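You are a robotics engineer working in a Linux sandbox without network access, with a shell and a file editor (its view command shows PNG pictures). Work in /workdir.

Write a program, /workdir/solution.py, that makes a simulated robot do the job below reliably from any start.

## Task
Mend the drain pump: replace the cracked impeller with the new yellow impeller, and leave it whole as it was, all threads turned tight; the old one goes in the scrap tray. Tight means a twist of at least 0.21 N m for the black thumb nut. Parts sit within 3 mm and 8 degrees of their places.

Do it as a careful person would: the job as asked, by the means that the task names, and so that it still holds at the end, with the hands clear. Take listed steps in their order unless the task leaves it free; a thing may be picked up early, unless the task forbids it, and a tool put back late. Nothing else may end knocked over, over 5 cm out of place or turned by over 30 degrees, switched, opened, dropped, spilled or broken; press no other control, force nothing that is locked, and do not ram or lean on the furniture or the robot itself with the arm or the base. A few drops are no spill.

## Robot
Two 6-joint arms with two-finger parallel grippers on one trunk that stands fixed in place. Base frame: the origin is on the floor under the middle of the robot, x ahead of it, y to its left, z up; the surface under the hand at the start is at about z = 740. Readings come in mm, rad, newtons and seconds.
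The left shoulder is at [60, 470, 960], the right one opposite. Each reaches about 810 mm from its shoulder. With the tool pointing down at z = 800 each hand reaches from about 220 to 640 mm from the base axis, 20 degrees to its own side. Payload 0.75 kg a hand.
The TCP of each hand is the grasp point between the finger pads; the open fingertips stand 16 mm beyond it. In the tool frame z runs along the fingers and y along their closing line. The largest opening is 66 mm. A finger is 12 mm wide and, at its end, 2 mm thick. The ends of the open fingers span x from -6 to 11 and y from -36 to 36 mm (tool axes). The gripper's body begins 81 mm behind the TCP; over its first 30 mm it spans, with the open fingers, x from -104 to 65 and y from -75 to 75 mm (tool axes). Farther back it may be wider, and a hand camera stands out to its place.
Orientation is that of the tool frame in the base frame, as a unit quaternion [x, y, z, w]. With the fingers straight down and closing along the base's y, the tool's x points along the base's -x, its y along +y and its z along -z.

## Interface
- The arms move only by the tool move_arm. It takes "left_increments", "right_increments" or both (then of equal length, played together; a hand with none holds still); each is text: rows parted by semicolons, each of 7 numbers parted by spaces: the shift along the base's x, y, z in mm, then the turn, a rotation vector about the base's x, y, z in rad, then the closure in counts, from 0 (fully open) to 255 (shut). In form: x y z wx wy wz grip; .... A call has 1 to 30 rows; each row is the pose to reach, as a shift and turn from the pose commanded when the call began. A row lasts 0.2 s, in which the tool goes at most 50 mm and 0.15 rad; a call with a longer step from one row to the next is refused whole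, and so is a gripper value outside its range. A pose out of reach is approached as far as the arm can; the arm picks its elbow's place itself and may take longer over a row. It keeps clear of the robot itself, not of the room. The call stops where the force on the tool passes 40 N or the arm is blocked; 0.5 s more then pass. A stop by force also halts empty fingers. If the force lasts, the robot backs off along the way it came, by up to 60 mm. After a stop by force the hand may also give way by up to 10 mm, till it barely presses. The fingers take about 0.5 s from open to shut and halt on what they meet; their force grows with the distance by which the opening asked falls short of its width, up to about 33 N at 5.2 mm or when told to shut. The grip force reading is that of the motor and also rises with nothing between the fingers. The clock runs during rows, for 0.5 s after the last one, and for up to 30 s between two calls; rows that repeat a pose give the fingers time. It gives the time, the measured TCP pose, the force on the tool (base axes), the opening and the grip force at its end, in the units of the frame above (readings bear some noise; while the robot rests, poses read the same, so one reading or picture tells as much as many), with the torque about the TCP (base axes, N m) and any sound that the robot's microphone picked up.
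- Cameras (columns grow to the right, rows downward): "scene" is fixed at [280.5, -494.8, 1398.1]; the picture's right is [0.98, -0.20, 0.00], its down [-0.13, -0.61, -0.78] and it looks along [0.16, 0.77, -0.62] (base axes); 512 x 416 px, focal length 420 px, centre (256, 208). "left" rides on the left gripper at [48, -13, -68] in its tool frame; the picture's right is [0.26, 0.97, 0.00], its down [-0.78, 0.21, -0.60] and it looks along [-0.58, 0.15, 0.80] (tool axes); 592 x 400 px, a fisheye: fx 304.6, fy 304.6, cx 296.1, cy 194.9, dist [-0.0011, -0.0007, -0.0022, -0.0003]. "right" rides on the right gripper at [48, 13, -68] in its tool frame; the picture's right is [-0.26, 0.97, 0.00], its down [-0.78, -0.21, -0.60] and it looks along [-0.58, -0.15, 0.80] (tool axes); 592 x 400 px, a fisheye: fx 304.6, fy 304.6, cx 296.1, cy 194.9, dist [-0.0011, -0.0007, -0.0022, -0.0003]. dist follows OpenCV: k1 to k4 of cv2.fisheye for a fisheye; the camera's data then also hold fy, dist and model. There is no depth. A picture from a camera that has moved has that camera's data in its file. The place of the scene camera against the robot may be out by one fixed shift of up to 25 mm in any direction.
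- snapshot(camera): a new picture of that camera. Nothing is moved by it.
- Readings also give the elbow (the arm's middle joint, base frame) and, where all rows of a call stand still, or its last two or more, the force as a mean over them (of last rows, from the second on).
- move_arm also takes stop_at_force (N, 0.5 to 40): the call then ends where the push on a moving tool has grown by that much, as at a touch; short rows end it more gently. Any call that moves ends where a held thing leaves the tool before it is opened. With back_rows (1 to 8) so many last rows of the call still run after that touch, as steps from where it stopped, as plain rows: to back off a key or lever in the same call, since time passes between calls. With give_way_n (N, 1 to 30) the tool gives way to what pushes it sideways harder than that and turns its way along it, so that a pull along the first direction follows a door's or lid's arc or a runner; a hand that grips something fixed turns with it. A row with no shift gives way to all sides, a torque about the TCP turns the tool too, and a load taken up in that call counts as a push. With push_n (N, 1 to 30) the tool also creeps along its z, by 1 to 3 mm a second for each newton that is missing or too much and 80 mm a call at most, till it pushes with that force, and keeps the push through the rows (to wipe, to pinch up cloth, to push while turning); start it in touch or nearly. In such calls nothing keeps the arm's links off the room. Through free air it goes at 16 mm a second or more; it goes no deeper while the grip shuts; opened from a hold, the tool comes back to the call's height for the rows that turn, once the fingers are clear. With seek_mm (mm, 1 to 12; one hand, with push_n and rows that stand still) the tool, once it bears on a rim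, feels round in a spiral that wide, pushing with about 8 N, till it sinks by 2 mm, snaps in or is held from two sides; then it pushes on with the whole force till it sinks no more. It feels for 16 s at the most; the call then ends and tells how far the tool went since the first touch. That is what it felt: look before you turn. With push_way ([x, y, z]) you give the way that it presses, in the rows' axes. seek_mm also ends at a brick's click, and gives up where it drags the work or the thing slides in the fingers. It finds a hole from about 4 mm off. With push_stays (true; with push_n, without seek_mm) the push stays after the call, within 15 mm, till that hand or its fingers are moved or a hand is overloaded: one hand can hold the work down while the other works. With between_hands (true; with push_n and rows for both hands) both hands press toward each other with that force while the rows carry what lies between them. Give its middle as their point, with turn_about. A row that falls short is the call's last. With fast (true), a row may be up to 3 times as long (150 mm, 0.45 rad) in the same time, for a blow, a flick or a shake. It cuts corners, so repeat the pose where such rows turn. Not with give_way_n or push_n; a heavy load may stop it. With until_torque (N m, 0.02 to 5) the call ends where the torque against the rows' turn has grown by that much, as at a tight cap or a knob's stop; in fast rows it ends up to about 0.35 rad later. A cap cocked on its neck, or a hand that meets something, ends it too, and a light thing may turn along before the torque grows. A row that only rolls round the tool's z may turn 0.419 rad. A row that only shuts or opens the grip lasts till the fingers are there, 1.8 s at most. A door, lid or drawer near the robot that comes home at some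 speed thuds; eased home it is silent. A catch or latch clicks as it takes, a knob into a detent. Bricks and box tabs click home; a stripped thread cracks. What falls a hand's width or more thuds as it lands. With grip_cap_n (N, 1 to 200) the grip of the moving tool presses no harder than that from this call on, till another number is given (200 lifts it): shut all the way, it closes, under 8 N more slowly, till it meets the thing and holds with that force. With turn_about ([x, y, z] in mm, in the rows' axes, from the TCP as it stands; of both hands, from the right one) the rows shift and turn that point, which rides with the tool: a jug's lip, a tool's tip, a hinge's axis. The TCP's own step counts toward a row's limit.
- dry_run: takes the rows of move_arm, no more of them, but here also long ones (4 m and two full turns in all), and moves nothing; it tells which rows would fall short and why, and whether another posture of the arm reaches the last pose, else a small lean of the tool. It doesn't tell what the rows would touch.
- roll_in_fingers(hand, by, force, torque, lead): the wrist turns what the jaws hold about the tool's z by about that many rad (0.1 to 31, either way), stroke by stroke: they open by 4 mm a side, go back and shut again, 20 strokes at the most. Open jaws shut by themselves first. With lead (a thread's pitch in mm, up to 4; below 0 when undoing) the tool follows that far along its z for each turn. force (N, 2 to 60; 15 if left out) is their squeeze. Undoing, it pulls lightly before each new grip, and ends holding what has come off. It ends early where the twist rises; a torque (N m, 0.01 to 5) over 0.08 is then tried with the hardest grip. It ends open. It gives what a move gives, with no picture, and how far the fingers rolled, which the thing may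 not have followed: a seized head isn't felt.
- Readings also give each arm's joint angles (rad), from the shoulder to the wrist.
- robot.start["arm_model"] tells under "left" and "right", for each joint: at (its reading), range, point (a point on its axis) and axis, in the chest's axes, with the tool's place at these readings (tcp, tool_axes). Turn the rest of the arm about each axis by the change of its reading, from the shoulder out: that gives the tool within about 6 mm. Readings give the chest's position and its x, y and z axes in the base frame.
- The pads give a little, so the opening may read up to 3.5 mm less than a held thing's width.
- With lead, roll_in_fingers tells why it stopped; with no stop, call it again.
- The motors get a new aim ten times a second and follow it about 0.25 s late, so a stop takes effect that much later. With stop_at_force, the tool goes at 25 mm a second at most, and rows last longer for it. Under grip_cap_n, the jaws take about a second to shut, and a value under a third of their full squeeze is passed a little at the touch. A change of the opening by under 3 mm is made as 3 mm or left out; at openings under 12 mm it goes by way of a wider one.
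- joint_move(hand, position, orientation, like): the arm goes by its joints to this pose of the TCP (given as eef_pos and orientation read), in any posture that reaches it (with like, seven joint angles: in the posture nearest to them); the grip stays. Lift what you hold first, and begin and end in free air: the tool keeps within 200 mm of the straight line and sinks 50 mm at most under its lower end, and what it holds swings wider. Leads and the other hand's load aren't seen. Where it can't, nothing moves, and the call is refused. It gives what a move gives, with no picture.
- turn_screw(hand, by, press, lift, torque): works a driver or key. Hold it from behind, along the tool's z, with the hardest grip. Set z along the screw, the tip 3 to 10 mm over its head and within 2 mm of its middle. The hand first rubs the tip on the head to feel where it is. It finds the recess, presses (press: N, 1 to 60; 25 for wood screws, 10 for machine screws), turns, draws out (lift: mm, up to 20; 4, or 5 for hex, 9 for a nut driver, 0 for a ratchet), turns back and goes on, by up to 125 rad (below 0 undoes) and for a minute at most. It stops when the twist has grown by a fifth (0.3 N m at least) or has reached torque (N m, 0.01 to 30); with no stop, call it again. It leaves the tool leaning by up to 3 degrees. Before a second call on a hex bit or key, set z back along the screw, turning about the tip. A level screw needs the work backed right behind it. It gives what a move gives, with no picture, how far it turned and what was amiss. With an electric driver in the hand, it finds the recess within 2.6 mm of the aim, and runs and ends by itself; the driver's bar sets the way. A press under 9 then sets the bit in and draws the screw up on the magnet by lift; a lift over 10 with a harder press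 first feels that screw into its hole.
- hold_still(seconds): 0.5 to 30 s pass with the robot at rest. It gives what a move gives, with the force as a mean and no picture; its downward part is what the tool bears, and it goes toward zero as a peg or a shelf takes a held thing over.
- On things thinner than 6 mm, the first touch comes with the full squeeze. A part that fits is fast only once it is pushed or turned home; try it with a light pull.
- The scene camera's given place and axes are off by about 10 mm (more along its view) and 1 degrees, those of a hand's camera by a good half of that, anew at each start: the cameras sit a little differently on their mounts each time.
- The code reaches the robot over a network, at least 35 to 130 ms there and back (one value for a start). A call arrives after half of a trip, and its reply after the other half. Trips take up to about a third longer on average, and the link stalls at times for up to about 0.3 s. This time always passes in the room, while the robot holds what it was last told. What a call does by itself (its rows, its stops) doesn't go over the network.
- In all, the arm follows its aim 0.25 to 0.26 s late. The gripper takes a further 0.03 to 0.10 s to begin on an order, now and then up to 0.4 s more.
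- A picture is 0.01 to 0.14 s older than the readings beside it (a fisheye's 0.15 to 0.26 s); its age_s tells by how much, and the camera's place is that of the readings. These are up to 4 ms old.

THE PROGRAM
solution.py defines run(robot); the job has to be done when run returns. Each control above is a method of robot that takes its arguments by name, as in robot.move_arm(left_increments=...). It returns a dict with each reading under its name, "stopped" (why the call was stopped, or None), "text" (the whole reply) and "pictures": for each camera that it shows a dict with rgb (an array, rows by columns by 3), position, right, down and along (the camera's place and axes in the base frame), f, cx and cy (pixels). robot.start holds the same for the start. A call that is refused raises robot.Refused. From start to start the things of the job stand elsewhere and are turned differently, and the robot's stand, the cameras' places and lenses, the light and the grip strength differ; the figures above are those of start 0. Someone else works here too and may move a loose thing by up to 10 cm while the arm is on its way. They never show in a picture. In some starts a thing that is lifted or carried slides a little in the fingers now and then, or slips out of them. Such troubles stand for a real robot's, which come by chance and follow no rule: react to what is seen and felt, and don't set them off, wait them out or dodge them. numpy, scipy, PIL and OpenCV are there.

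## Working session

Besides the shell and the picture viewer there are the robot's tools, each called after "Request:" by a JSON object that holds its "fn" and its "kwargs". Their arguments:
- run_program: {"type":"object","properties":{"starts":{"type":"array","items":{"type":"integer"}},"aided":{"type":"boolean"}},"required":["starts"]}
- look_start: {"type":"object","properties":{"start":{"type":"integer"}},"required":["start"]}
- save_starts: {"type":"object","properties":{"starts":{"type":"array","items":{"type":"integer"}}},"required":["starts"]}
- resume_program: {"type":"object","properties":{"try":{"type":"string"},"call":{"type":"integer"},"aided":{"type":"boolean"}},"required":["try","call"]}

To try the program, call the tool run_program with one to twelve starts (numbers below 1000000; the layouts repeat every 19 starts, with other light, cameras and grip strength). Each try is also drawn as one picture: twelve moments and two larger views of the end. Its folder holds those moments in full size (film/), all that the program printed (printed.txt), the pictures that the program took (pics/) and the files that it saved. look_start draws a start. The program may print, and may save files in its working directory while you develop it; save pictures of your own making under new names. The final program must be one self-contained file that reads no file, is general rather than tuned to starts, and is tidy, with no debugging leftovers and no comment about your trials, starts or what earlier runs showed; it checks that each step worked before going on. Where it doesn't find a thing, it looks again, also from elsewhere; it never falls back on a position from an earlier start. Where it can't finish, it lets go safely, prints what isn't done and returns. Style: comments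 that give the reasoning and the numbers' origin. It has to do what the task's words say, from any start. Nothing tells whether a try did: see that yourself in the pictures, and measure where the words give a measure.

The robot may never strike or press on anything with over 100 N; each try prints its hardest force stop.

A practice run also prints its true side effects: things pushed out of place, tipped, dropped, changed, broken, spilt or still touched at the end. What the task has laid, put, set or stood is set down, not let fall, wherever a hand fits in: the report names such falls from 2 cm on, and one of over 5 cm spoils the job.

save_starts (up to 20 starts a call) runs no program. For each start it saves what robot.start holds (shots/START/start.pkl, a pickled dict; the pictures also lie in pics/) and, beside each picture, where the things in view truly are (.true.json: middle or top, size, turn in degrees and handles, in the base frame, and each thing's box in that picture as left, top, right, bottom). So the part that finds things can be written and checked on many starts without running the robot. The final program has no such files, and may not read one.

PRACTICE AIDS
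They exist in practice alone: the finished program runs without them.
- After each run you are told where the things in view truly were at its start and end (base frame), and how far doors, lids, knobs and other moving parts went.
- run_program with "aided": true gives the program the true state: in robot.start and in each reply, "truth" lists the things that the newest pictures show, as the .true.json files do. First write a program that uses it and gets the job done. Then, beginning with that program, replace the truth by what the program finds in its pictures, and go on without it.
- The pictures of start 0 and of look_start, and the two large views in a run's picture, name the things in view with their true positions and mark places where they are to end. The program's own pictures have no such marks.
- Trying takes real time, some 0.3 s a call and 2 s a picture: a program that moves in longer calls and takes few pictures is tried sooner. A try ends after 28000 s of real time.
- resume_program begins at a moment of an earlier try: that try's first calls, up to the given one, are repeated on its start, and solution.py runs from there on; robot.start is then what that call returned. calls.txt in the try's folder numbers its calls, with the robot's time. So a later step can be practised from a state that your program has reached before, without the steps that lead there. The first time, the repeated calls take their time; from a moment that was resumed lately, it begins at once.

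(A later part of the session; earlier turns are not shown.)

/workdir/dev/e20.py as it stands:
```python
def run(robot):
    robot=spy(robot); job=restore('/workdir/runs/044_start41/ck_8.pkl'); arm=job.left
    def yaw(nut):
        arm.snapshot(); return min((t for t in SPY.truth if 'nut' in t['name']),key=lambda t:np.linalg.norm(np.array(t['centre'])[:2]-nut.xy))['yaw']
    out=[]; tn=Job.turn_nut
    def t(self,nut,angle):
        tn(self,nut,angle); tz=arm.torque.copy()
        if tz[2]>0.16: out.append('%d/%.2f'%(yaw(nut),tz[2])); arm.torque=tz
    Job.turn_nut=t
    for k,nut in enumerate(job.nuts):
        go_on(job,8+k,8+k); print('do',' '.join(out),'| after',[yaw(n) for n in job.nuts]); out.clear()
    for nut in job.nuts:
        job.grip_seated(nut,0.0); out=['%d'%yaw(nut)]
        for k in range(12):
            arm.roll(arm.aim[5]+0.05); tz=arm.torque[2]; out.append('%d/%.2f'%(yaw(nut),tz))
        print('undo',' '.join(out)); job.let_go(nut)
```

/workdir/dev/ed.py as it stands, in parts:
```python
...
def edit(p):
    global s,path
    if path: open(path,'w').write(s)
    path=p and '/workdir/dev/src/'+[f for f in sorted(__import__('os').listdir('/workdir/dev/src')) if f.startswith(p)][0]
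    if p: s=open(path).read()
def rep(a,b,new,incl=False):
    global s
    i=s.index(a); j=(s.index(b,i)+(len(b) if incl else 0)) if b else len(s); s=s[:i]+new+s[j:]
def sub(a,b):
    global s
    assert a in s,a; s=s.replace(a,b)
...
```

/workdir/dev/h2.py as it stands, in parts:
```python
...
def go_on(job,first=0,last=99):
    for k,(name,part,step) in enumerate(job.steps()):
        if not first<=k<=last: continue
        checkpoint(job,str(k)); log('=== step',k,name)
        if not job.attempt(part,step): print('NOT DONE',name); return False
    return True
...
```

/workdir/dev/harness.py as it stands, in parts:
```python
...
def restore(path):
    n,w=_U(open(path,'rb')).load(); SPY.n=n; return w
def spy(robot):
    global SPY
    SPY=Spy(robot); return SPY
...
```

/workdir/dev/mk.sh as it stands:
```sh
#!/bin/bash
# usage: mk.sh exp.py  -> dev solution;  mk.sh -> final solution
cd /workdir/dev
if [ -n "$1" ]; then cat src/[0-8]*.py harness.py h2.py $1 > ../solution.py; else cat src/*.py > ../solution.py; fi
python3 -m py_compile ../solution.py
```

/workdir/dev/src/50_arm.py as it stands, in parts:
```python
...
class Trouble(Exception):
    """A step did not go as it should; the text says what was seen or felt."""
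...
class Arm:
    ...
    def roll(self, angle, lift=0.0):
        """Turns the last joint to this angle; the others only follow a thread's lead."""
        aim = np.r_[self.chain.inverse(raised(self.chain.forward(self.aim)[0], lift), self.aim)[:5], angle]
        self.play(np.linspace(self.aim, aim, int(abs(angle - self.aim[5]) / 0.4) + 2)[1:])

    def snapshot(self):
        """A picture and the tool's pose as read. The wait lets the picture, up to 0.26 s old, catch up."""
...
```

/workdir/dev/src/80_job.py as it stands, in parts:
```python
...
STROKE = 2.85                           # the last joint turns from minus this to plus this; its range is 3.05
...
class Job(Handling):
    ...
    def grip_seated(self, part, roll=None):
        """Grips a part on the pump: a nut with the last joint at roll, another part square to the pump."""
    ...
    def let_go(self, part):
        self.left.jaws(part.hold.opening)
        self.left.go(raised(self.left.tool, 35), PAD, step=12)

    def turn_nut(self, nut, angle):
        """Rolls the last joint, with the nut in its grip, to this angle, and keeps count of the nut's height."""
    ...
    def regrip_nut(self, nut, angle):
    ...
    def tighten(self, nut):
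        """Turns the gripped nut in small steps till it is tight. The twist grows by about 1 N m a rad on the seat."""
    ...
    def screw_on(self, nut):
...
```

```bash
cd /workdir/dev && wc -l src/*.py && cat src/80_job.py src/90_run.py
```

```text
   98 src/10_math.py
  101 src/20_solids.py
   90 src/30_models.py
  266 src/40_vision.py
  346 src/50_arm.py
  299 src/60_world.py
  371 src/70_handling.py
  296 src/80_job.py
   10 src/90_run.py
 1877 total
# ----------------------------------------------------------------------------- the job

STROKE = 2.85                           # the last joint turns from minus this to plus this; its range is 3.05
LEAD = 2 * STROKE / (2 * np.pi)         # mm that a nut travels in a stroke: the thread's pitch is 1 mm
THREAD = 6.0                            # mm of thread over a nut's seat; above that the stud is plain
TWIST = 0.33                            # N m: half as much again as asked, and below the 0.5 at which the pads slip
PUSH, PULL = 32.0, 36.0                 # N as read: 25 for a push fit and the joints' friction, short of the stop at 40
HOME = 2.2                              # mm over its seat up to which a part counts as home; the job allows 3


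class Job(Handling):
    def __init__(self, robot):
        super().__init__(robot)
        self.seats = {part: part.local for part in (self.housing, self.old, *self.nuts)}
        self.seats[self.new] = self.seats[self.old]

    def over_seat(self, part):
        return inv(self.pump.pose @ self.seats[part]) @ part.pose

    def height(self, part):
        return self.over_seat(part)[2, 3]

    def top(self, part):
        """The height over its seat at which a part leaves its shaft or studs."""
        return (SHAFT_TOP if part in (self.old, self.new) else STUD_TOP) - self.seats[part][2, 3]

    def threaded(self, part):
        """Whether a part is on its shaft or studs."""
        T = self.over_seat(part)
        return np.linalg.norm(T[:2, 3]) < 4 and tilt_of(T) < 0.25 and T[2, 3] < self.top(part) - 2

    def seat_at(self, part, height):
        self.seat(part, raised(self.seats[part], max(0, height)))

    def study(self):
        """Finds the things, then views the pump from three sides, which tells how the left hand truly leans."""
        if not self.survey([self.pump, self.new, self.tray]):
            raise Trouble('not found: ' + ', '.join(t.name for t in (self.pump, self.new, self.tray) if not t.known))
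        arm = self.left
        for shift, roll in (((-70, -30, 210), 0.7), ((-30, 60, 190), -0.5), ((-50, 0, 180), 0.2)):
            self.travel(arm, arm.facing(self.pump.pose[:3, 3] + shift, roll))
            picture = arm.snapshot()
            if not self.measure(arm, picture, self.pump, least=40):
                self.pump.lose()
                raise Trouble('the pump is not where it was seen')
            self.trace_leaflet(arm, picture)

    def gauge(self, part):
        """How high a part on the pump sits, as a slanting view shows it."""
        arm, seat = self.left, self.pump.pose @ self.seats[part]
        for roll in (0.7, -0.7):
            picture = self.look_at(arm, apply(seat, part.middle), roll, 85)
            self.belief.loosen(part.name, [0.1, 0.1, 3, 0.002, 0.002, 0.02])
            if self.measure(arm, picture, part, share=0.7, calm=5):
                self.seat_at(part, self.height(part))
                return self.height(part)
        part.lose(fallen=True)
        raise Trouble('the %s is not to be seen on its seat' % part.name)

    def grip_seated(self, part, roll=None):
        """Grips a part on the pump: a nut with the last joint at roll, another part square to the pump."""
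        arm = self.left

        def grasp():
            p = apply(part.pose, part.hold.point)
            return (pose(p, self.pump.pose[:3, :3] @ DOWN) if roll is None else arm.facing(p, roll)) @ pose(-PAD)

        self.travel(arm, raised(grasp(), 35))
        arm.jaws(part.hold.opening)
        self.look(arm)
        self.grip(arm, part, grasp)

    def let_go(self, part):
        self.left.jaws(part.hold.opening)
        self.left.go(raised(self.left.tool, 35), PAD, step=12)

    def turn_nut(self, nut, angle):
        """Rolls the last joint, with the nut in its grip, to this angle, and keeps count of the nut's height."""
        arm = self.left
        before, lift = arm.q[5], (angle - arm.q[5]) / (2 * np.pi)
        arm.roll(angle, lift)
        self.seat_at(nut, min(THREAD, self.height(nut) + (arm.q[5] - before) / (2 * np.pi)))
        if abs(arm.width - nut.hold.width) > 3:
            raise Trouble('the fingers slipped on the ' + nut.name)

    def regrip_nut(self, nut, angle):
        arm = self.left
        arm.jaws(nut.hold.opening - 3)
        arm.roll(angle)
        grasp = arm.facing(apply(nut.pose, nut.hold.point), angle) @ pose(-PAD)
        miss = apply(grasp, PAD) - apply(arm.tool, PAD)
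        if np.linalg.norm(miss[:2]) > 2 or abs(miss[2]) > 2:
            arm.settle(grasp, PAD, within=1.0)
        self.shut(arm, nut)

    def unscrew(self, nut):
        """Turns a nut off its thread; it is then in the hand."""
        arm = self.left
        self.grip_seated(nut, -STROKE)
        for _ in range(14):
            self.turn_nut(nut, STROKE)
            # Once the thread should have run out, a light pull tells whether it has.
            if self.height(nut) > THREAD - 0.01:
                before = inv(arm.tool) @ nut.pose
                if arm.slide(4, 12, PAD):
                    nut.put(None, arm.tool @ before, standing(1, 0.1))
                    return
                arm.relax()
            self.regrip_nut(nut, -STROKE)
        raise Trouble('the %s does not come off' % nut.name)

    def take_off(self, part):
        """Frees a part that is on the pump and draws it straight up, clear of its studs or its shaft."""
        if not part.seated:
            return
        if part in self.nuts:
            self.unscrew(part)
        else:
            self.grip_seated(part)
        self.attach(self.left, part)
        if not self.left.slide(self.top(part) + 5 - self.height(part), PULL, PAD, chunk=8):
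            raise Trouble('the %s sticks' % part.name)
        self.left.go(raised(self.left.tool, 15), PAD)

    def remove(self, part):
        self.take_off(part)
        self.stow(part)

    def scrap(self):
        """Takes the cracked impeller to the tray; if that lies beyond one arm's reach, the other takes it over on the bench."""
        old, tray = self.old, self.tray
        self.take_off(old)
        for _ in range(6):
            xy = tray.xy
            if old.on not in self.arms:
                if old.known and tray.known and (np.abs(apply(inv(tray.pose), old.place)) < [55, 45, 30]).all():
                    return
                self.pick(old, prefer=min(self.arms, key=lambda arm: np.linalg.norm(arm.chain.shoulder[:2] - xy)))
            arm = old.on
            reach = {a: np.linalg.norm(a.chain.shoulder[:2] - xy) for a in self.arms}
            if reach[arm] > max(635, min(reach.values())):
                self.put_down(arm, self.arms)
                continue
            self.locate(arm, tray)
            if np.linalg.norm(tray.xy - xy) < 30:
                self.hover(arm, tray.xy, BENCH_Z + TRAY_FLOOR, 50)
                tray.doubt(3, 0.03)
                if self.measure(arm, self.look(arm), tray, least=30, calm=5):
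                    self.hover(arm, tray.xy, BENCH_Z + TRAY_FLOOR, 30)
                    self.lower(arm, BENCH_Z + TRAY_FLOOR)
                    if not self.refind(arm, self.look(arm), old):
                        self.seek(old)
        raise Trouble('no hand gets the cracked impeller to the tray')

    def put_on(self, part, bottom, force, roll=None):
        """Sets a part over its shaft or studs and pushes it down to this height over its seat; the fingers stay on it."""
        arm, top = self.left, self.top(part)
        if part.seated:
            self.grip_seated(part, roll)
            self.attach(arm, part)
        else:
            self.fetch(part)
        if part.period:
            # Of the turns in which it looks the same, the one nearest to the hand's usual turn.
            spin = -part.period * np.round(yaw_of(part.local @ pose(R=DOWN)) / -part.period)
        else:
            seat = self.pump.pose @ self.seats[part]
            spin = yaw_of(inv(seat) @ arm.facing(seat[:3, 3], roll) @ part.local)

        def over(height):
            return self.pump.pose @ self.seats[part] @ upright(height * UP, spin) @ inv(part.local)

        if not self.threaded(part):
            self.travel(arm, over(top + 28))
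            self.look(arm)
            arm.go(over(top + 7), part.local[:3, 3], step=7)
            self.look(arm)
        for _ in range(6):
            if not self.squarely_held(part):
                raise Trouble('the %s has slid in the fingers' % part.name)
            base = part.local[:3, 3]
            if self.height(part) > top - 3:
                arm.settle(over(top + 4), base, within=0.6, height=1.5)
            if arm.slide(min(-2, top - 4 - self.height(part)), force, base, chunk=3):
                arm.slide(bottom - 6 - self.height(part), force, base, chunk=7)
            self.look(arm)
            height = self.height(part)
            arm.relax()
            if height < bottom + 4:                             # from straight above the height is unsure by 3 mm
                arm.held = None
                self.seat_at(part, bottom)
                return
            if height > top - 3:                                # it stands on the tip
                arm.go(raised(arm.tool, 5), base)
        raise Trouble('the %s stops %.0f mm short of its seat' % (part.name, height - bottom))

    def fit(self, part, force):
        if not part.seated or self.height(part) > HOME:
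            self.put_on(part, 0, force)
            self.let_go(part)
            if self.gauge(part) > HOME:
                raise Trouble('the %s is not quite home' % part.name)
        self.seat_at(part, 0)

    def tighten(self, nut):
        """Turns the gripped nut in small steps till it is tight. The twist grows by about 1 N m a rad on the seat."""
        arm, readings = self.left, []
        for _ in range(8):
            while arm.aim[5] > 0.2 - STROKE:
                friction = max(0.1, np.median([r for r in readings if r < 0.22] or [0.14]))
                twist = readings[-1] - friction if readings else 0.1
                if twist > TWIST:
                    arm.roll(arm.q[5])
                    return
                self.turn_nut(nut, arm.aim[5] - (0.18 if twist < 0.06 else 0.05))
                readings.append(arm.torque[2])
            self.regrip_nut(nut, STROKE)
            readings.append(0.22)
        raise Trouble('the %s does not get tight' % nut.name)

    def screw_on(self, nut):
        if nut.seated:
            self.grip_seated(nut, STROKE)
        else:
            self.put_on(nut, THREAD, 12, STROKE)
        while self.height(nut) > LEAD + 0.3:
            self.turn_nut(nut, -STROKE)
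            self.regrip_nut(nut, STROKE)
        self.tighten(nut)
        self.let_go(nut)
        if self.gauge(nut) > HOME and self.gauge(nut) > HOME:
            self.remove(nut)
            raise Trouble('the %s went tight before it was down' % nut.name)
        self.seat_at(nut, 0)

    def release(self):
        """After trouble: a part that is still on its shaft or studs is left there; the hand is drawn up."""
        arm = self.active
        if arm is None:
            return
        arm.relax()
        part = arm.held
        if part and self.threaded(part):
            arm.slide(-self.height(part), TOUCH, PAD)
            arm.relax()
            arm.held = None
            self.seat_at(part, self.height(part))
        if not arm.held and arm.grip == counts(0):
            arm.jaws(min(OPEN, arm.width + 18))
        arm.go(raised(arm.tool, np.clip(OVERVIEW_Z + 30 - arm.tool[2, 3], 0, 35)), PAD)

    def take_stock(self, part):
        """After trouble: finds a part that has fallen, maybe on to its shaft or studs, and sees how high it sits there."""
        if part.fallen and not part.known:
            self.seek(part)
            if self.threaded(part):
                self.seat_at(part, self.height(part))
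        if part.seated:
            self.gauge(part)

    def withdraw(self):
        """Sets down whatever is still held and takes the hands clear."""
        for arm in self.arms:
            if arm.held:
                self.put_down(arm, [arm])
        if self.active:
            self.park(self.active)

    def attempt(self, part, step):
        """Runs a step with a part, up to ten times; each step goes on from whatever state the things are in."""
        for count in range(10):
            try:
                if count:
                    self.release()
                if count and part:
                    self.take_stock(part)
                step()
                return True
            except (Trouble, self.robot.Refused) as why:
                print('Trouble:', why)
        return False

    def steps(self):
        (first, second), housing, old, new = self.nuts, self.housing, self.old, self.new
        return [('get ready', None, self.wake),
                ('find the things', None, self.study),
                ('take off the first nut', first, lambda: self.remove(first)),
                ('take off the second nut', second, lambda: self.remove(second)),
                ('lift off the housing', housing, lambda: self.remove(housing)),
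                ('scrap the cracked impeller', old, self.scrap),
                ('fit the yellow impeller', new, lambda: self.fit(new, PUSH)),
                ('put the housing back', housing, lambda: self.fit(housing, 16)),
                ('screw on the first nut', first, lambda: self.screw_on(first)),
                ('screw on the second nut', second, lambda: self.screw_on(second))]


def run(robot):
    job = Job(robot)
    steps = job.steps()
    while steps and job.attempt(*steps[0][1:]):
        steps.pop(0)
    if steps:
        job.attempt(None, job.release)
    if not job.attempt(None, job.withdraw):
        steps.append(('take the hands clear',))
    print('Not done: ' + '; '.join(step[0] for step in steps) if steps else 'The pump is mended.')
```

Request:
{"fn": "resume_program", "kwargs": {"try": "044_start41", "call": 330, "aided": true}}

```text
start 41: the program ran to its end; ended at 945 s after 371 calls; force stops 0; side effects: none; picture: runs/046_start41/film.png
truly, at the start (base frame, mm): yellow impeller middle [355.0, 121.0, 754.0], turned 161.0 degrees; pump housing middle [506.0, 150.0, 846.0], turned -90.0 degrees; black thumb nut middle [478.0, 204.0, 856.0], turned -90.0 degrees; black thumb nut middle [478.0, 96.0, 856.0], turned -90.0 degrees; drain scrap top [402.0, -120.0, 744.0], turned 48.0 degrees; scrap tray middle [402.0, -120.0, 755.0], turned 48.0 degrees; pump leaflet middle [761.0, 166.0, 873.0], turned -80.0 degrees
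truly, at the end (base frame, mm): pump housing middle [506.0, 150.0, 846.0], turned -90.0 degrees; black thumb nut middle [478.0, 204.0, 857.0], turned -106.0 degrees; black thumb nut middle [478.0, 96.0, 857.0], turned -174.0 degrees; cracked impeller middle [403.0, -121.0, 758.0], turned -136.0 degrees; drain scrap top [402.0, -120.0, 744.0], turned 48.0 degrees; scrap tray middle [402.0, -120.0, 755.0], turned 48.0 degrees; pump leaflet middle [761.0, 166.0, 873.0], turned -80.0 degrees
do -124/0.21 -127/0.20 -130/0.27 -133/0.31 -135/0.36 -138/0.39 -141/0.45 | after [-141.0, 22.0]
do 169/0.21 167/0.18 164/0.25 161/0.30 158/0.31 155/0.39 153/0.45 | after [-141.0, 153.0]
undo -141 -138/-0.26 -136/-0.21 -133/-0.23 -130/-0.19 -127/-0.19 -124/-0.17 -121/-0.13 -118/-0.16 -115/-0.08 -112/-0.14 -109/-0.10 -107/-0.12
undo 152 154/-0.37 157/-0.26 160/-0.22 163/-0.19 166/-0.17 169/-0.15 172/-0.15 175/-0.13 177/-0.11 -180/-0.10 -177/-0.10 -174/-0.09
```

```bash
cd /workdir/dev && cat > p1.py <<'EOF'
exec(open('ed.py').read()); edit('80')
sub("""TWIST = 0.33                            # N m: half as much again as asked, and below the 0.5 at which the pads slip
""","""TIGHT = 0.21                            # N m, as the job asks
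TWIST = 1.8 * TIGHT                     # what is aimed at, since the joint's friction is known only roughly
""")
rep("    def tighten(self, nut):","    def screw_on(self, nut):",'''    def tighten(self, nut):
        """Turns the gripped nut in small steps till it is tight; on its seat the twist grows by about 0.8 N m a rad."""
        arm, readings = self.left, []
        for _ in range(8):
            while arm.aim[5] > 0.2 - STROKE:
                # What is read while the nut runs free is the joint's own friction, 0.1 N m or a little more.
                friction = max(0.1, np.median([r for r in readings if r < 0.22] or [0.14]))
                twists = np.array([friction + 0.1] * 5 + readings)[-5:] - friction
                # A twist that stays over TIGHT for five steps and yet falls short of TWIST is all that the pads can give.
                if twists[-1] > TWIST or twists.min() > 1.15 * TIGHT:
                    arm.roll(arm.q[5])
                    return
                self.turn_nut(nut, arm.aim[5] - (0.18 if twists[-1] < 0.06 else 0.05))
                readings.append(arm.torque[2])
            self.regrip_nut(nut, STROKE)
            readings.append(0.22)                               # a new grip begins with a small step
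        raise Trouble('the %s does not get tight' % nut.name)

''')
EOF
python3 p1.py; cat ed.py; grep -n "def screw_on" src/80_job.py; ./mk.sh e20.py
```

```text
path=None
def edit(p):
    global s,path
    if path: open(path,'w').write(s)
    path=p and '/workdir/dev/src/'+[f for f in sorted(__import__('os').listdir('/workdir/dev/src')) if f.startswith(p)][0]
    if p: s=open(path).read()
def rep(a,b,new,incl=False):
    global s
    i=s.index(a); j=(s.index(b,i)+(len(b) if incl else 0)) if b else len(s); s=s[:i]+new+s[j:]
def sub(a,b):
    global s
    assert a in s,a; s=s.replace(a,b)
import atexit; atexit.register(lambda: edit(None))
224:    def screw_on(self, nut):
```

Request:
{"fn": "resume_program", "kwargs": {"try": "044_start41", "call": 330, "aided": true}}

```text
start 41: the program ran to its end; ended at 935 s after 359 calls; force stops 0; side effects: none; picture: runs/047_start41/film.png
truly, at the start (base frame, mm): yellow impeller middle [355.0, 121.0, 754.0], turned 161.0 degrees; pump housing middle [506.0, 150.0, 846.0], turned -90.0 degrees; black thumb nut middle [478.0, 204.0, 856.0], turned -90.0 degrees; black thumb nut middle [478.0, 96.0, 856.0], turned -90.0 degrees; drain scrap top [402.0, -120.0, 744.0], turned 48.0 degrees; scrap tray middle [402.0, -120.0, 755.0], turned 48.0 degrees; pump leaflet middle [761.0, 166.0, 873.0], turned -80.0 degrees
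truly, at the end (base frame, mm): pump housing middle [506.0, 150.0, 846.0], turned -90.0 degrees; black thumb nut middle [478.0, 204.0, 857.0], turned -141.0 degrees; black thumb nut middle [478.0, 96.0, 857.0], turned -174.0 degrees; cracked impeller middle [403.0, -121.0, 758.0], turned -136.0 degrees; drain scrap top [402.0, -120.0, 744.0], turned 48.0 degrees; scrap tray middle [402.0, -120.0, 755.0], turned 48.0 degrees; pump leaflet middle [761.0, 166.0, 873.0], turned -80.0 degrees
do -36/0.18 -50/0.17 -157/0.18 -159/0.23 -162/0.26 -165/0.30 -167/0.35 -170/0.40 -172/0.49 -175/0.56 | after [-175.0, 22.0]
do -178/0.17 169/0.27 166/0.28 163/0.32 160/0.40 157/0.40 155/0.44 152/0.44 152/0.48 | after [-175.0, 152.0]
undo -175 -173/-0.27 -170/-0.25 -167/-0.21 -164/-0.15 -161/-0.16 -159/-0.19 -156/-0.12 -152/-0.08 -150/-0.16 -147/-0.12 -144/-0.13 -141/-0.11
undo 152 154/-0.41 157/-0.38 160/-0.32 163/-0.29 166/-0.25 168/-0.23 172/-0.19 174/-0.16 177/-0.15 -180/-0.12 -177/-0.12 -174/-0.11
```

```bash
cd /workdir/dev && cat > e21.py <<'EOF'
def run(robot):
    robot=spy(robot); job=restore('/workdir/runs/044_start41/ck_8.pkl'); arm=job.left
    def yaw(nut):
        arm.snapshot(); return min((t for t in SPY.truth if 'nut' in t['name']),key=lambda t:np.linalg.norm(np.array(t['centre'])[:2]-nut.xy))['yaw']
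    out=[]; tn=Job.turn_nut
    def t(self,nut,angle):
        tn(self,nut,angle); tz=arm.torque.copy()
        if tz[2]>0.19: out.append('%d/%.2f'%(yaw(nut),tz[2])); arm.torque=tz
    Job.turn_nut=t
    def series(nut,start,steps,label):
        job.grip_seated(nut,start); o=['%d'%yaw(nut)]
        for s in steps:
            arm.roll(arm.aim[5]+s); tz=arm.torque[2]; f=np.hypot(*arm.force[:2]); o.append('%d/%.2f(%d)'%(yaw(nut),tz,f))
        arm.roll(arm.q[5]); print(label,' '.join(o)); job.let_go(nut)
    a,b=job.nuts
    go_on(job,8,8); print('do a',' '.join(out)); out.clear()
    series(a,0.0,[0.05]*4+[-0.05]*6,'a back, forth')
    go_on(job,9,9); print('do b',' '.join(out)); out.clear()
    series(a,0.0,[-0.05]*4,'a on')
    series(b,0.0,[-0.05]*4,'b on')
    series(a,1.5,[0.05]*10+[-0.05]*10,'a back, forth')
EOF
./mk.sh e21.py
```

```text
(no output)
```

Request:
{"fn": "resume_program", "kwargs": {"try": "044_start41", "call": 330, "aided": true}}

```text
start 41: the program ran to its end; ended at 965 s after 398 calls; force stops 0; side effects: none; picture: runs/048_start41/film.png
truly, at the start (base frame, mm): yellow impeller middle [355.0, 121.0, 754.0], turned 161.0 degrees; pump housing middle [506.0, 150.0, 846.0], turned -90.0 degrees; black thumb nut middle [478.0, 204.0, 856.0], turned -90.0 degrees; black thumb nut middle [478.0, 96.0, 856.0], turned -90.0 degrees; drain scrap top [402.0, -120.0, 744.0], turned 48.0 degrees; scrap tray middle [402.0, -120.0, 755.0], turned 48.0 degrees; pump leaflet middle [761.0, 166.0, 873.0], turned -80.0 degrees
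truly, at the end (base frame, mm): yellow impeller middle [490.0, 150.0, 837.0], turned -8.0 degrees; pump housing middle [506.0, 150.0, 846.0], turned -90.0 degrees; black thumb nut middle [478.0, 204.0, 856.0], turned -175.0 degrees; black thumb nut middle [478.0, 96.0, 856.0], turned 142.0 degrees; cracked impeller middle [403.0, -121.0, 758.0], turned -136.0 degrees; drain scrap top [402.0, -120.0, 744.0], turned 48.0 degrees; pump leaflet middle [761.0, 166.0, 873.0], turned -80.0 degrees; scrap tray middle [402.0, -120.0, 755.0], turned 48.0 degrees
do a -158/0.22 -161/0.24 -163/0.27 -166/0.32 -169/0.42 -171/0.45 -175/0.54
a back, forth -175 -173/-0.41(1) -170/-0.30(0) -167/-0.34(1) -164/-0.28(1) -165/0.33(1) -165/0.26(0) -166/0.31(2) -168/0.37(6) -170/0.40(0) -172/0.43(6)
do b 165/0.21 162/0.24 159/0.26 157/0.31 154/0.31 151/0.34 148/0.44 145/0.42 143/0.54
a on -172 -173/0.29(3) -174/0.32(2) -177/0.37(2) -179/0.39(0)
b on 143 143/0.31(12) 143/0.25(3) 142/0.34(11) 142/0.40(8)
a back, forth -179 -178/-0.36(1) -174/-0.26(2) -172/-0.24(1) -169/-0.27(1) -166/-0.19(0) -163/-0.18(0) -160/-0.15(0) -157/-0.12(3) -154/-0.15(2) -151/-0.11(2) -154/0.11(3) -156/0.14(2) -159/0.15(1) -161/0.21(0) -165/0.23(1) -167/0.18(1) -170/0.24(2) -172/0.29(0) -175/0.34(1) -175/0.29(1)
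```

```bash
cd /workdir/dev && cat > e22.py <<'EOF'
def run(robot):
    robot=spy(robot); job=restore('/workdir/runs/044_start41/ck_8.pkl'); arm=job.left
    def yaw(nut):
        arm.snapshot(); return min((t for t in SPY.truth if 'nut' in t['name']),key=lambda t:np.linalg.norm(np.array(t['centre'])[:2]-nut.xy))['yaw']
    def series(nut,label,back=10,forth=True):
        job.grip_seated(nut,0.0); y0=yaw(nut); o=[]; o2=[]; y=0
        for k in range(back):
            arm.roll(arm.aim[5]+0.05); tz=arm.torque[2]; y=(yaw(nut)-y0+180)%360-180; o.append('%d/%d'%(y,-100*tz))
        for k in range(16*forth):
            if y<=0.5: break
            arm.roll(arm.aim[5]-0.05); tz=arm.torque[2]; y=(yaw(nut)-y0+180)%360-180; o2.append('%d/%d'%(y,100*tz))
        arm.roll(arm.q[5]); print(label,y0,'back',' '.join(o),'| forth',' '.join(o2[::-1])); job.let_go(nut)
    a,b=job.nuts
    go_on(job,8,8)
    series(a,'a alone')
    for k in range(4): robot.hold_still(seconds=30)
    series(a,'a later')
    go_on(job,9,9)
    series(a,'a with b')
    series(b,'b with a',forth=False)
    series(a,'a, b loose')
EOF
./mk.sh e22.py
```

```text
(no output)
```

Request:
{"fn": "resume_program", "kwargs": {"try": "044_start41", "call": 330, "aided": true}}

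```text
start 41: the program ran to its end; ended at 1255 s after 612 calls; force stops 0; side effects: none; picture: runs/049_start41/film.png
truly, at the start (base frame, mm): yellow impeller middle [355.0, 121.0, 754.0], turned 161.0 degrees; pump housing middle [506.0, 150.0, 846.0], turned -90.0 degrees; black thumb nut middle [478.0, 204.0, 856.0], turned -90.0 degrees; black thumb nut middle [478.0, 96.0, 856.0], turned -90.0 degrees; drain scrap top [402.0, -120.0, 744.0], turned 48.0 degrees; scrap tray middle [402.0, -120.0, 755.0], turned 48.0 degrees; pump leaflet middle [761.0, 166.0, 873.0], turned -80.0 degrees
truly, at the end (base frame, mm): pump housing middle [506.0, 150.0, 846.0], turned -90.0 degrees; black thumb nut middle [478.0, 204.0, 856.0], turned 145.0 degrees; black thumb nut middle [478.0, 96.0, 856.0], turned 121.0 degrees; cracked impeller middle [403.0, -121.0, 758.0], turned -136.0 degrees; drain scrap top [402.0, -120.0, 744.0], turned 48.0 degrees; pump leaflet middle [761.0, 166.0, 873.0], turned -80.0 degrees; scrap tray middle [402.0, -120.0, 755.0], turned 48.0 degrees
a alone 149.0 back 2/40 5/39 8/36 11/28 14/24 16/17 19/19 22/11 25/9 28/12 | forth 0/60 2/51 4/45 5/40 5/18 6/35 6/39 6/37 7/40 10/34 12/36 15/25 18/21 21/16 23/8 26/11
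a later 149.0 back 2/42 5/38 7/41 10/34 13/30 16/24 19/20 22/18 25/9 28/8 | forth 0/52 2/52 4/43 5/41 5/37 5/34 5/35 6/41 6/43 9/36 12/33 15/28 17/24 20/19 23/14 26/11
a with b 149.0 back 2/27 5/26 8/25 11/19 14/19 17/13 20/13 23/12 25/13 28/11 | forth -2/38 1/33 4/26 7/25 9/19 13/22 15/20 18/15 20/9 23/9 26/8
b with a 102.0 back 0/23 0/31 1/38 1/44 4/39 7/38 10/34 13/28 16/26 19/20 | forth 
a, b loose 147.0 back 2/30 5/28 8/27 11/21 14/21 17/20 19/16 22/15 25/6 28/8 | forth -2/38 1/37 4/36 6/30 9/21 12/21 15/24 17/17 20/16 23/9 26/14
```

```bash
cd /workdir/dev && cat > p2.py <<'EOF'
exec(open('ed.py').read()); edit('80')
sub("def tighten(self, nut):","def tighten(self, nut, twist):")
sub("""        \"\"\"Turns the gripped nut in small steps till it is tight; on its seat the twist grows by about 0.8 N m a rad.\"\"\"""",
"""        \"\"\"Turns the gripped nut in small steps up to this twist, which on the seat grows by about 0.8 N m a rad.\"\"\"""")
sub("[friction + 0.1] * 5","[friction + 0.07] * 5")
sub("twists[-1] > TWIST or","twists[-1] > twist or")
sub("self.tighten(nut)\n","self.tighten(nut, SNUG)\n")
sub("TIGHT = 0.21 ","SNUG = 0.12                             # N m: clear of the readings' noise\nTIGHT = 0.21 ")
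EOF
python3 p2.py; cat > e23.py <<'EOF'
def run(robot):
    robot=spy(robot); job=restore('/workdir/runs/044_start41/ck_8.pkl'); arm=job.left
    def yaw(nut):
        arm.snapshot(); return min((t for t in SPY.truth if 'nut' in t['name']),key=lambda t:np.linalg.norm(np.array(t['centre'])[:2]-nut.xy))['yaw']
    out=[]; tn=Job.turn_nut
    def t(self,nut,angle):
        tn(self,nut,angle); tz=arm.torque.copy()
        if tz[2]>0.19: out.append('%d/%d'%(yaw(nut),100*tz[2])); arm.torque=tz
    Job.turn_nut=t
    def series(nut,label,back=10):
        job.grip_seated(nut,0.0); y0=yaw(nut); o=[]
        for k in range(back):
            arm.roll(arm.aim[5]+0.05); tz=arm.torque[2]; y=(yaw(nut)-y0+180)%360-180; o.append('%d/%d'%(y,-100*tz))
        arm.roll(arm.q[5]); print(label,y0,'back',' '.join(o)); job.let_go(nut)
    a,b=job.nuts
    for k in (8,9):
        go_on(job,k,k); print('snug',' '.join(out)); out.clear()
    for r in range(3):
        for n,nut in zip('ab',job.nuts):
            job.grip_seated(nut,1.0); y=yaw(nut); job.tighten(nut,TWIST); job.let_go(nut); print(n,y,':',' '.join(out)); out.clear()
    series(a,'a',14); series(b,'b',14)
EOF
./mk.sh e23.py; grep -n "def roll" -A22 src/50_arm.py; grep -n -i "nut" src/30_models.py
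```

```text
314:    def roll(self, angle, lift=0.0):
315-        """Turns the last joint to this angle; the others only follow a thread's lead."""
316-        aim = np.r_[self.chain.inverse(raised(self.chain.forward(self.aim)[0], lift), self.aim)[:5], angle]
317-        self.play(np.linspace(self.aim, aim, int(abs(angle - self.aim[5]) / 0.4) + 2)[1:])
318-
319-    def snapshot(self):
320-        """A picture and the tool's pose as read. The wait lets the picture, up to 0.26 s old, catch up."""
321-        self.take(self.robot.hold_still(seconds=0.5))
322-        self.check_grip()
323-        picture = Picture(self.robot.snapshot(camera=self.side)['pictures'][self.side])
324-        travel = np.linalg.norm(gap(self.read, self.last_seen) * MM_PER_RAD)
325-        self.belief.forget(self.local, LOCAL_ERROR, keep=0.9 * np.exp(-travel / 80))
326-        self.last_seen = self.read
327-        return picture
328-
329-    def calibrate(self):
330-        """Finds where the camera truly sits from the fingers' outlines at three openings."""
331-        def place(x):
332-            return inv(pose(x[:3]) @ self.mount @ pose(R=turn(x[3:])))
333-
334-        views = []
335-        for opening in (20, 42, OPEN):
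336-            self.jaws(opening)
5:FLANGE_Z, IMPELLER_Z, NUT_Z = 78.0, 82.0, 108.0
33:NUT = [
87:NUT_HOLDS = [Hold((0, 0, 11), UP, 26.4, 42)]
```

Request:
{"fn": "resume_program", "kwargs": {"try": "044_start41", "call": 330, "aided": true}}

```text
start 41: the program ran to its end; ended at 1061 s after 499 calls; force stops 0; side effects: none; picture: runs/050_start41/film.png
truly, at the start (base frame, mm): yellow impeller middle [355.0, 121.0, 754.0], turned 161.0 degrees; pump housing middle [506.0, 150.0, 846.0], turned -90.0 degrees; black thumb nut middle [478.0, 204.0, 856.0], turned -90.0 degrees; black thumb nut middle [478.0, 96.0, 856.0], turned -90.0 degrees; drain scrap top [402.0, -120.0, 744.0], turned 48.0 degrees; scrap tray middle [402.0, -120.0, 755.0], turned 48.0 degrees; pump leaflet middle [761.0, 166.0, 873.0], turned -80.0 degrees
truly, at the end (base frame, mm): pump housing middle [506.0, 150.0, 846.0], turned -90.0 degrees; black thumb nut middle [478.0, 204.0, 856.0], turned -129.0 degrees; black thumb nut middle [478.0, 96.0, 856.0], turned -168.0 degrees; cracked impeller middle [403.0, -121.0, 758.0], turned -136.0 degrees; drain scrap top [402.0, -120.0, 744.0], turned 48.0 degrees; scrap tray middle [402.0, -120.0, 755.0], turned 48.0 degrees; pump leaflet middle [761.0, 166.0, 873.0], turned -80.0 degrees
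snug -136/35
snug -174/25
a -136.0 : -138/28 -141/30 -144/33 -147/37 -150/38 -153/46 -155/48 -158/53
b -175.0 : -177/30 179/32 177/38 174/37 171/42 169/48 166/53
a -158.0 : -158/52
b 166.0 : 166/43 165/39 165/56
a -158.0 : -159/47 -159/52
b 165.0 : 164/49 164/45 164/37 164/36 164/23 163/47 163/52
a -159.0 back 0/30 0/28 1/40 2/48 5/42 7/40 10/36 13/35 17/23 19/22 22/20 25/21 28/22 30/18
b 163.0 back 0/26 0/24 1/37 1/47 3/46 6/42 9/38 12/28 15/28 18/28 20/23 23/19 26/17 29/17
```

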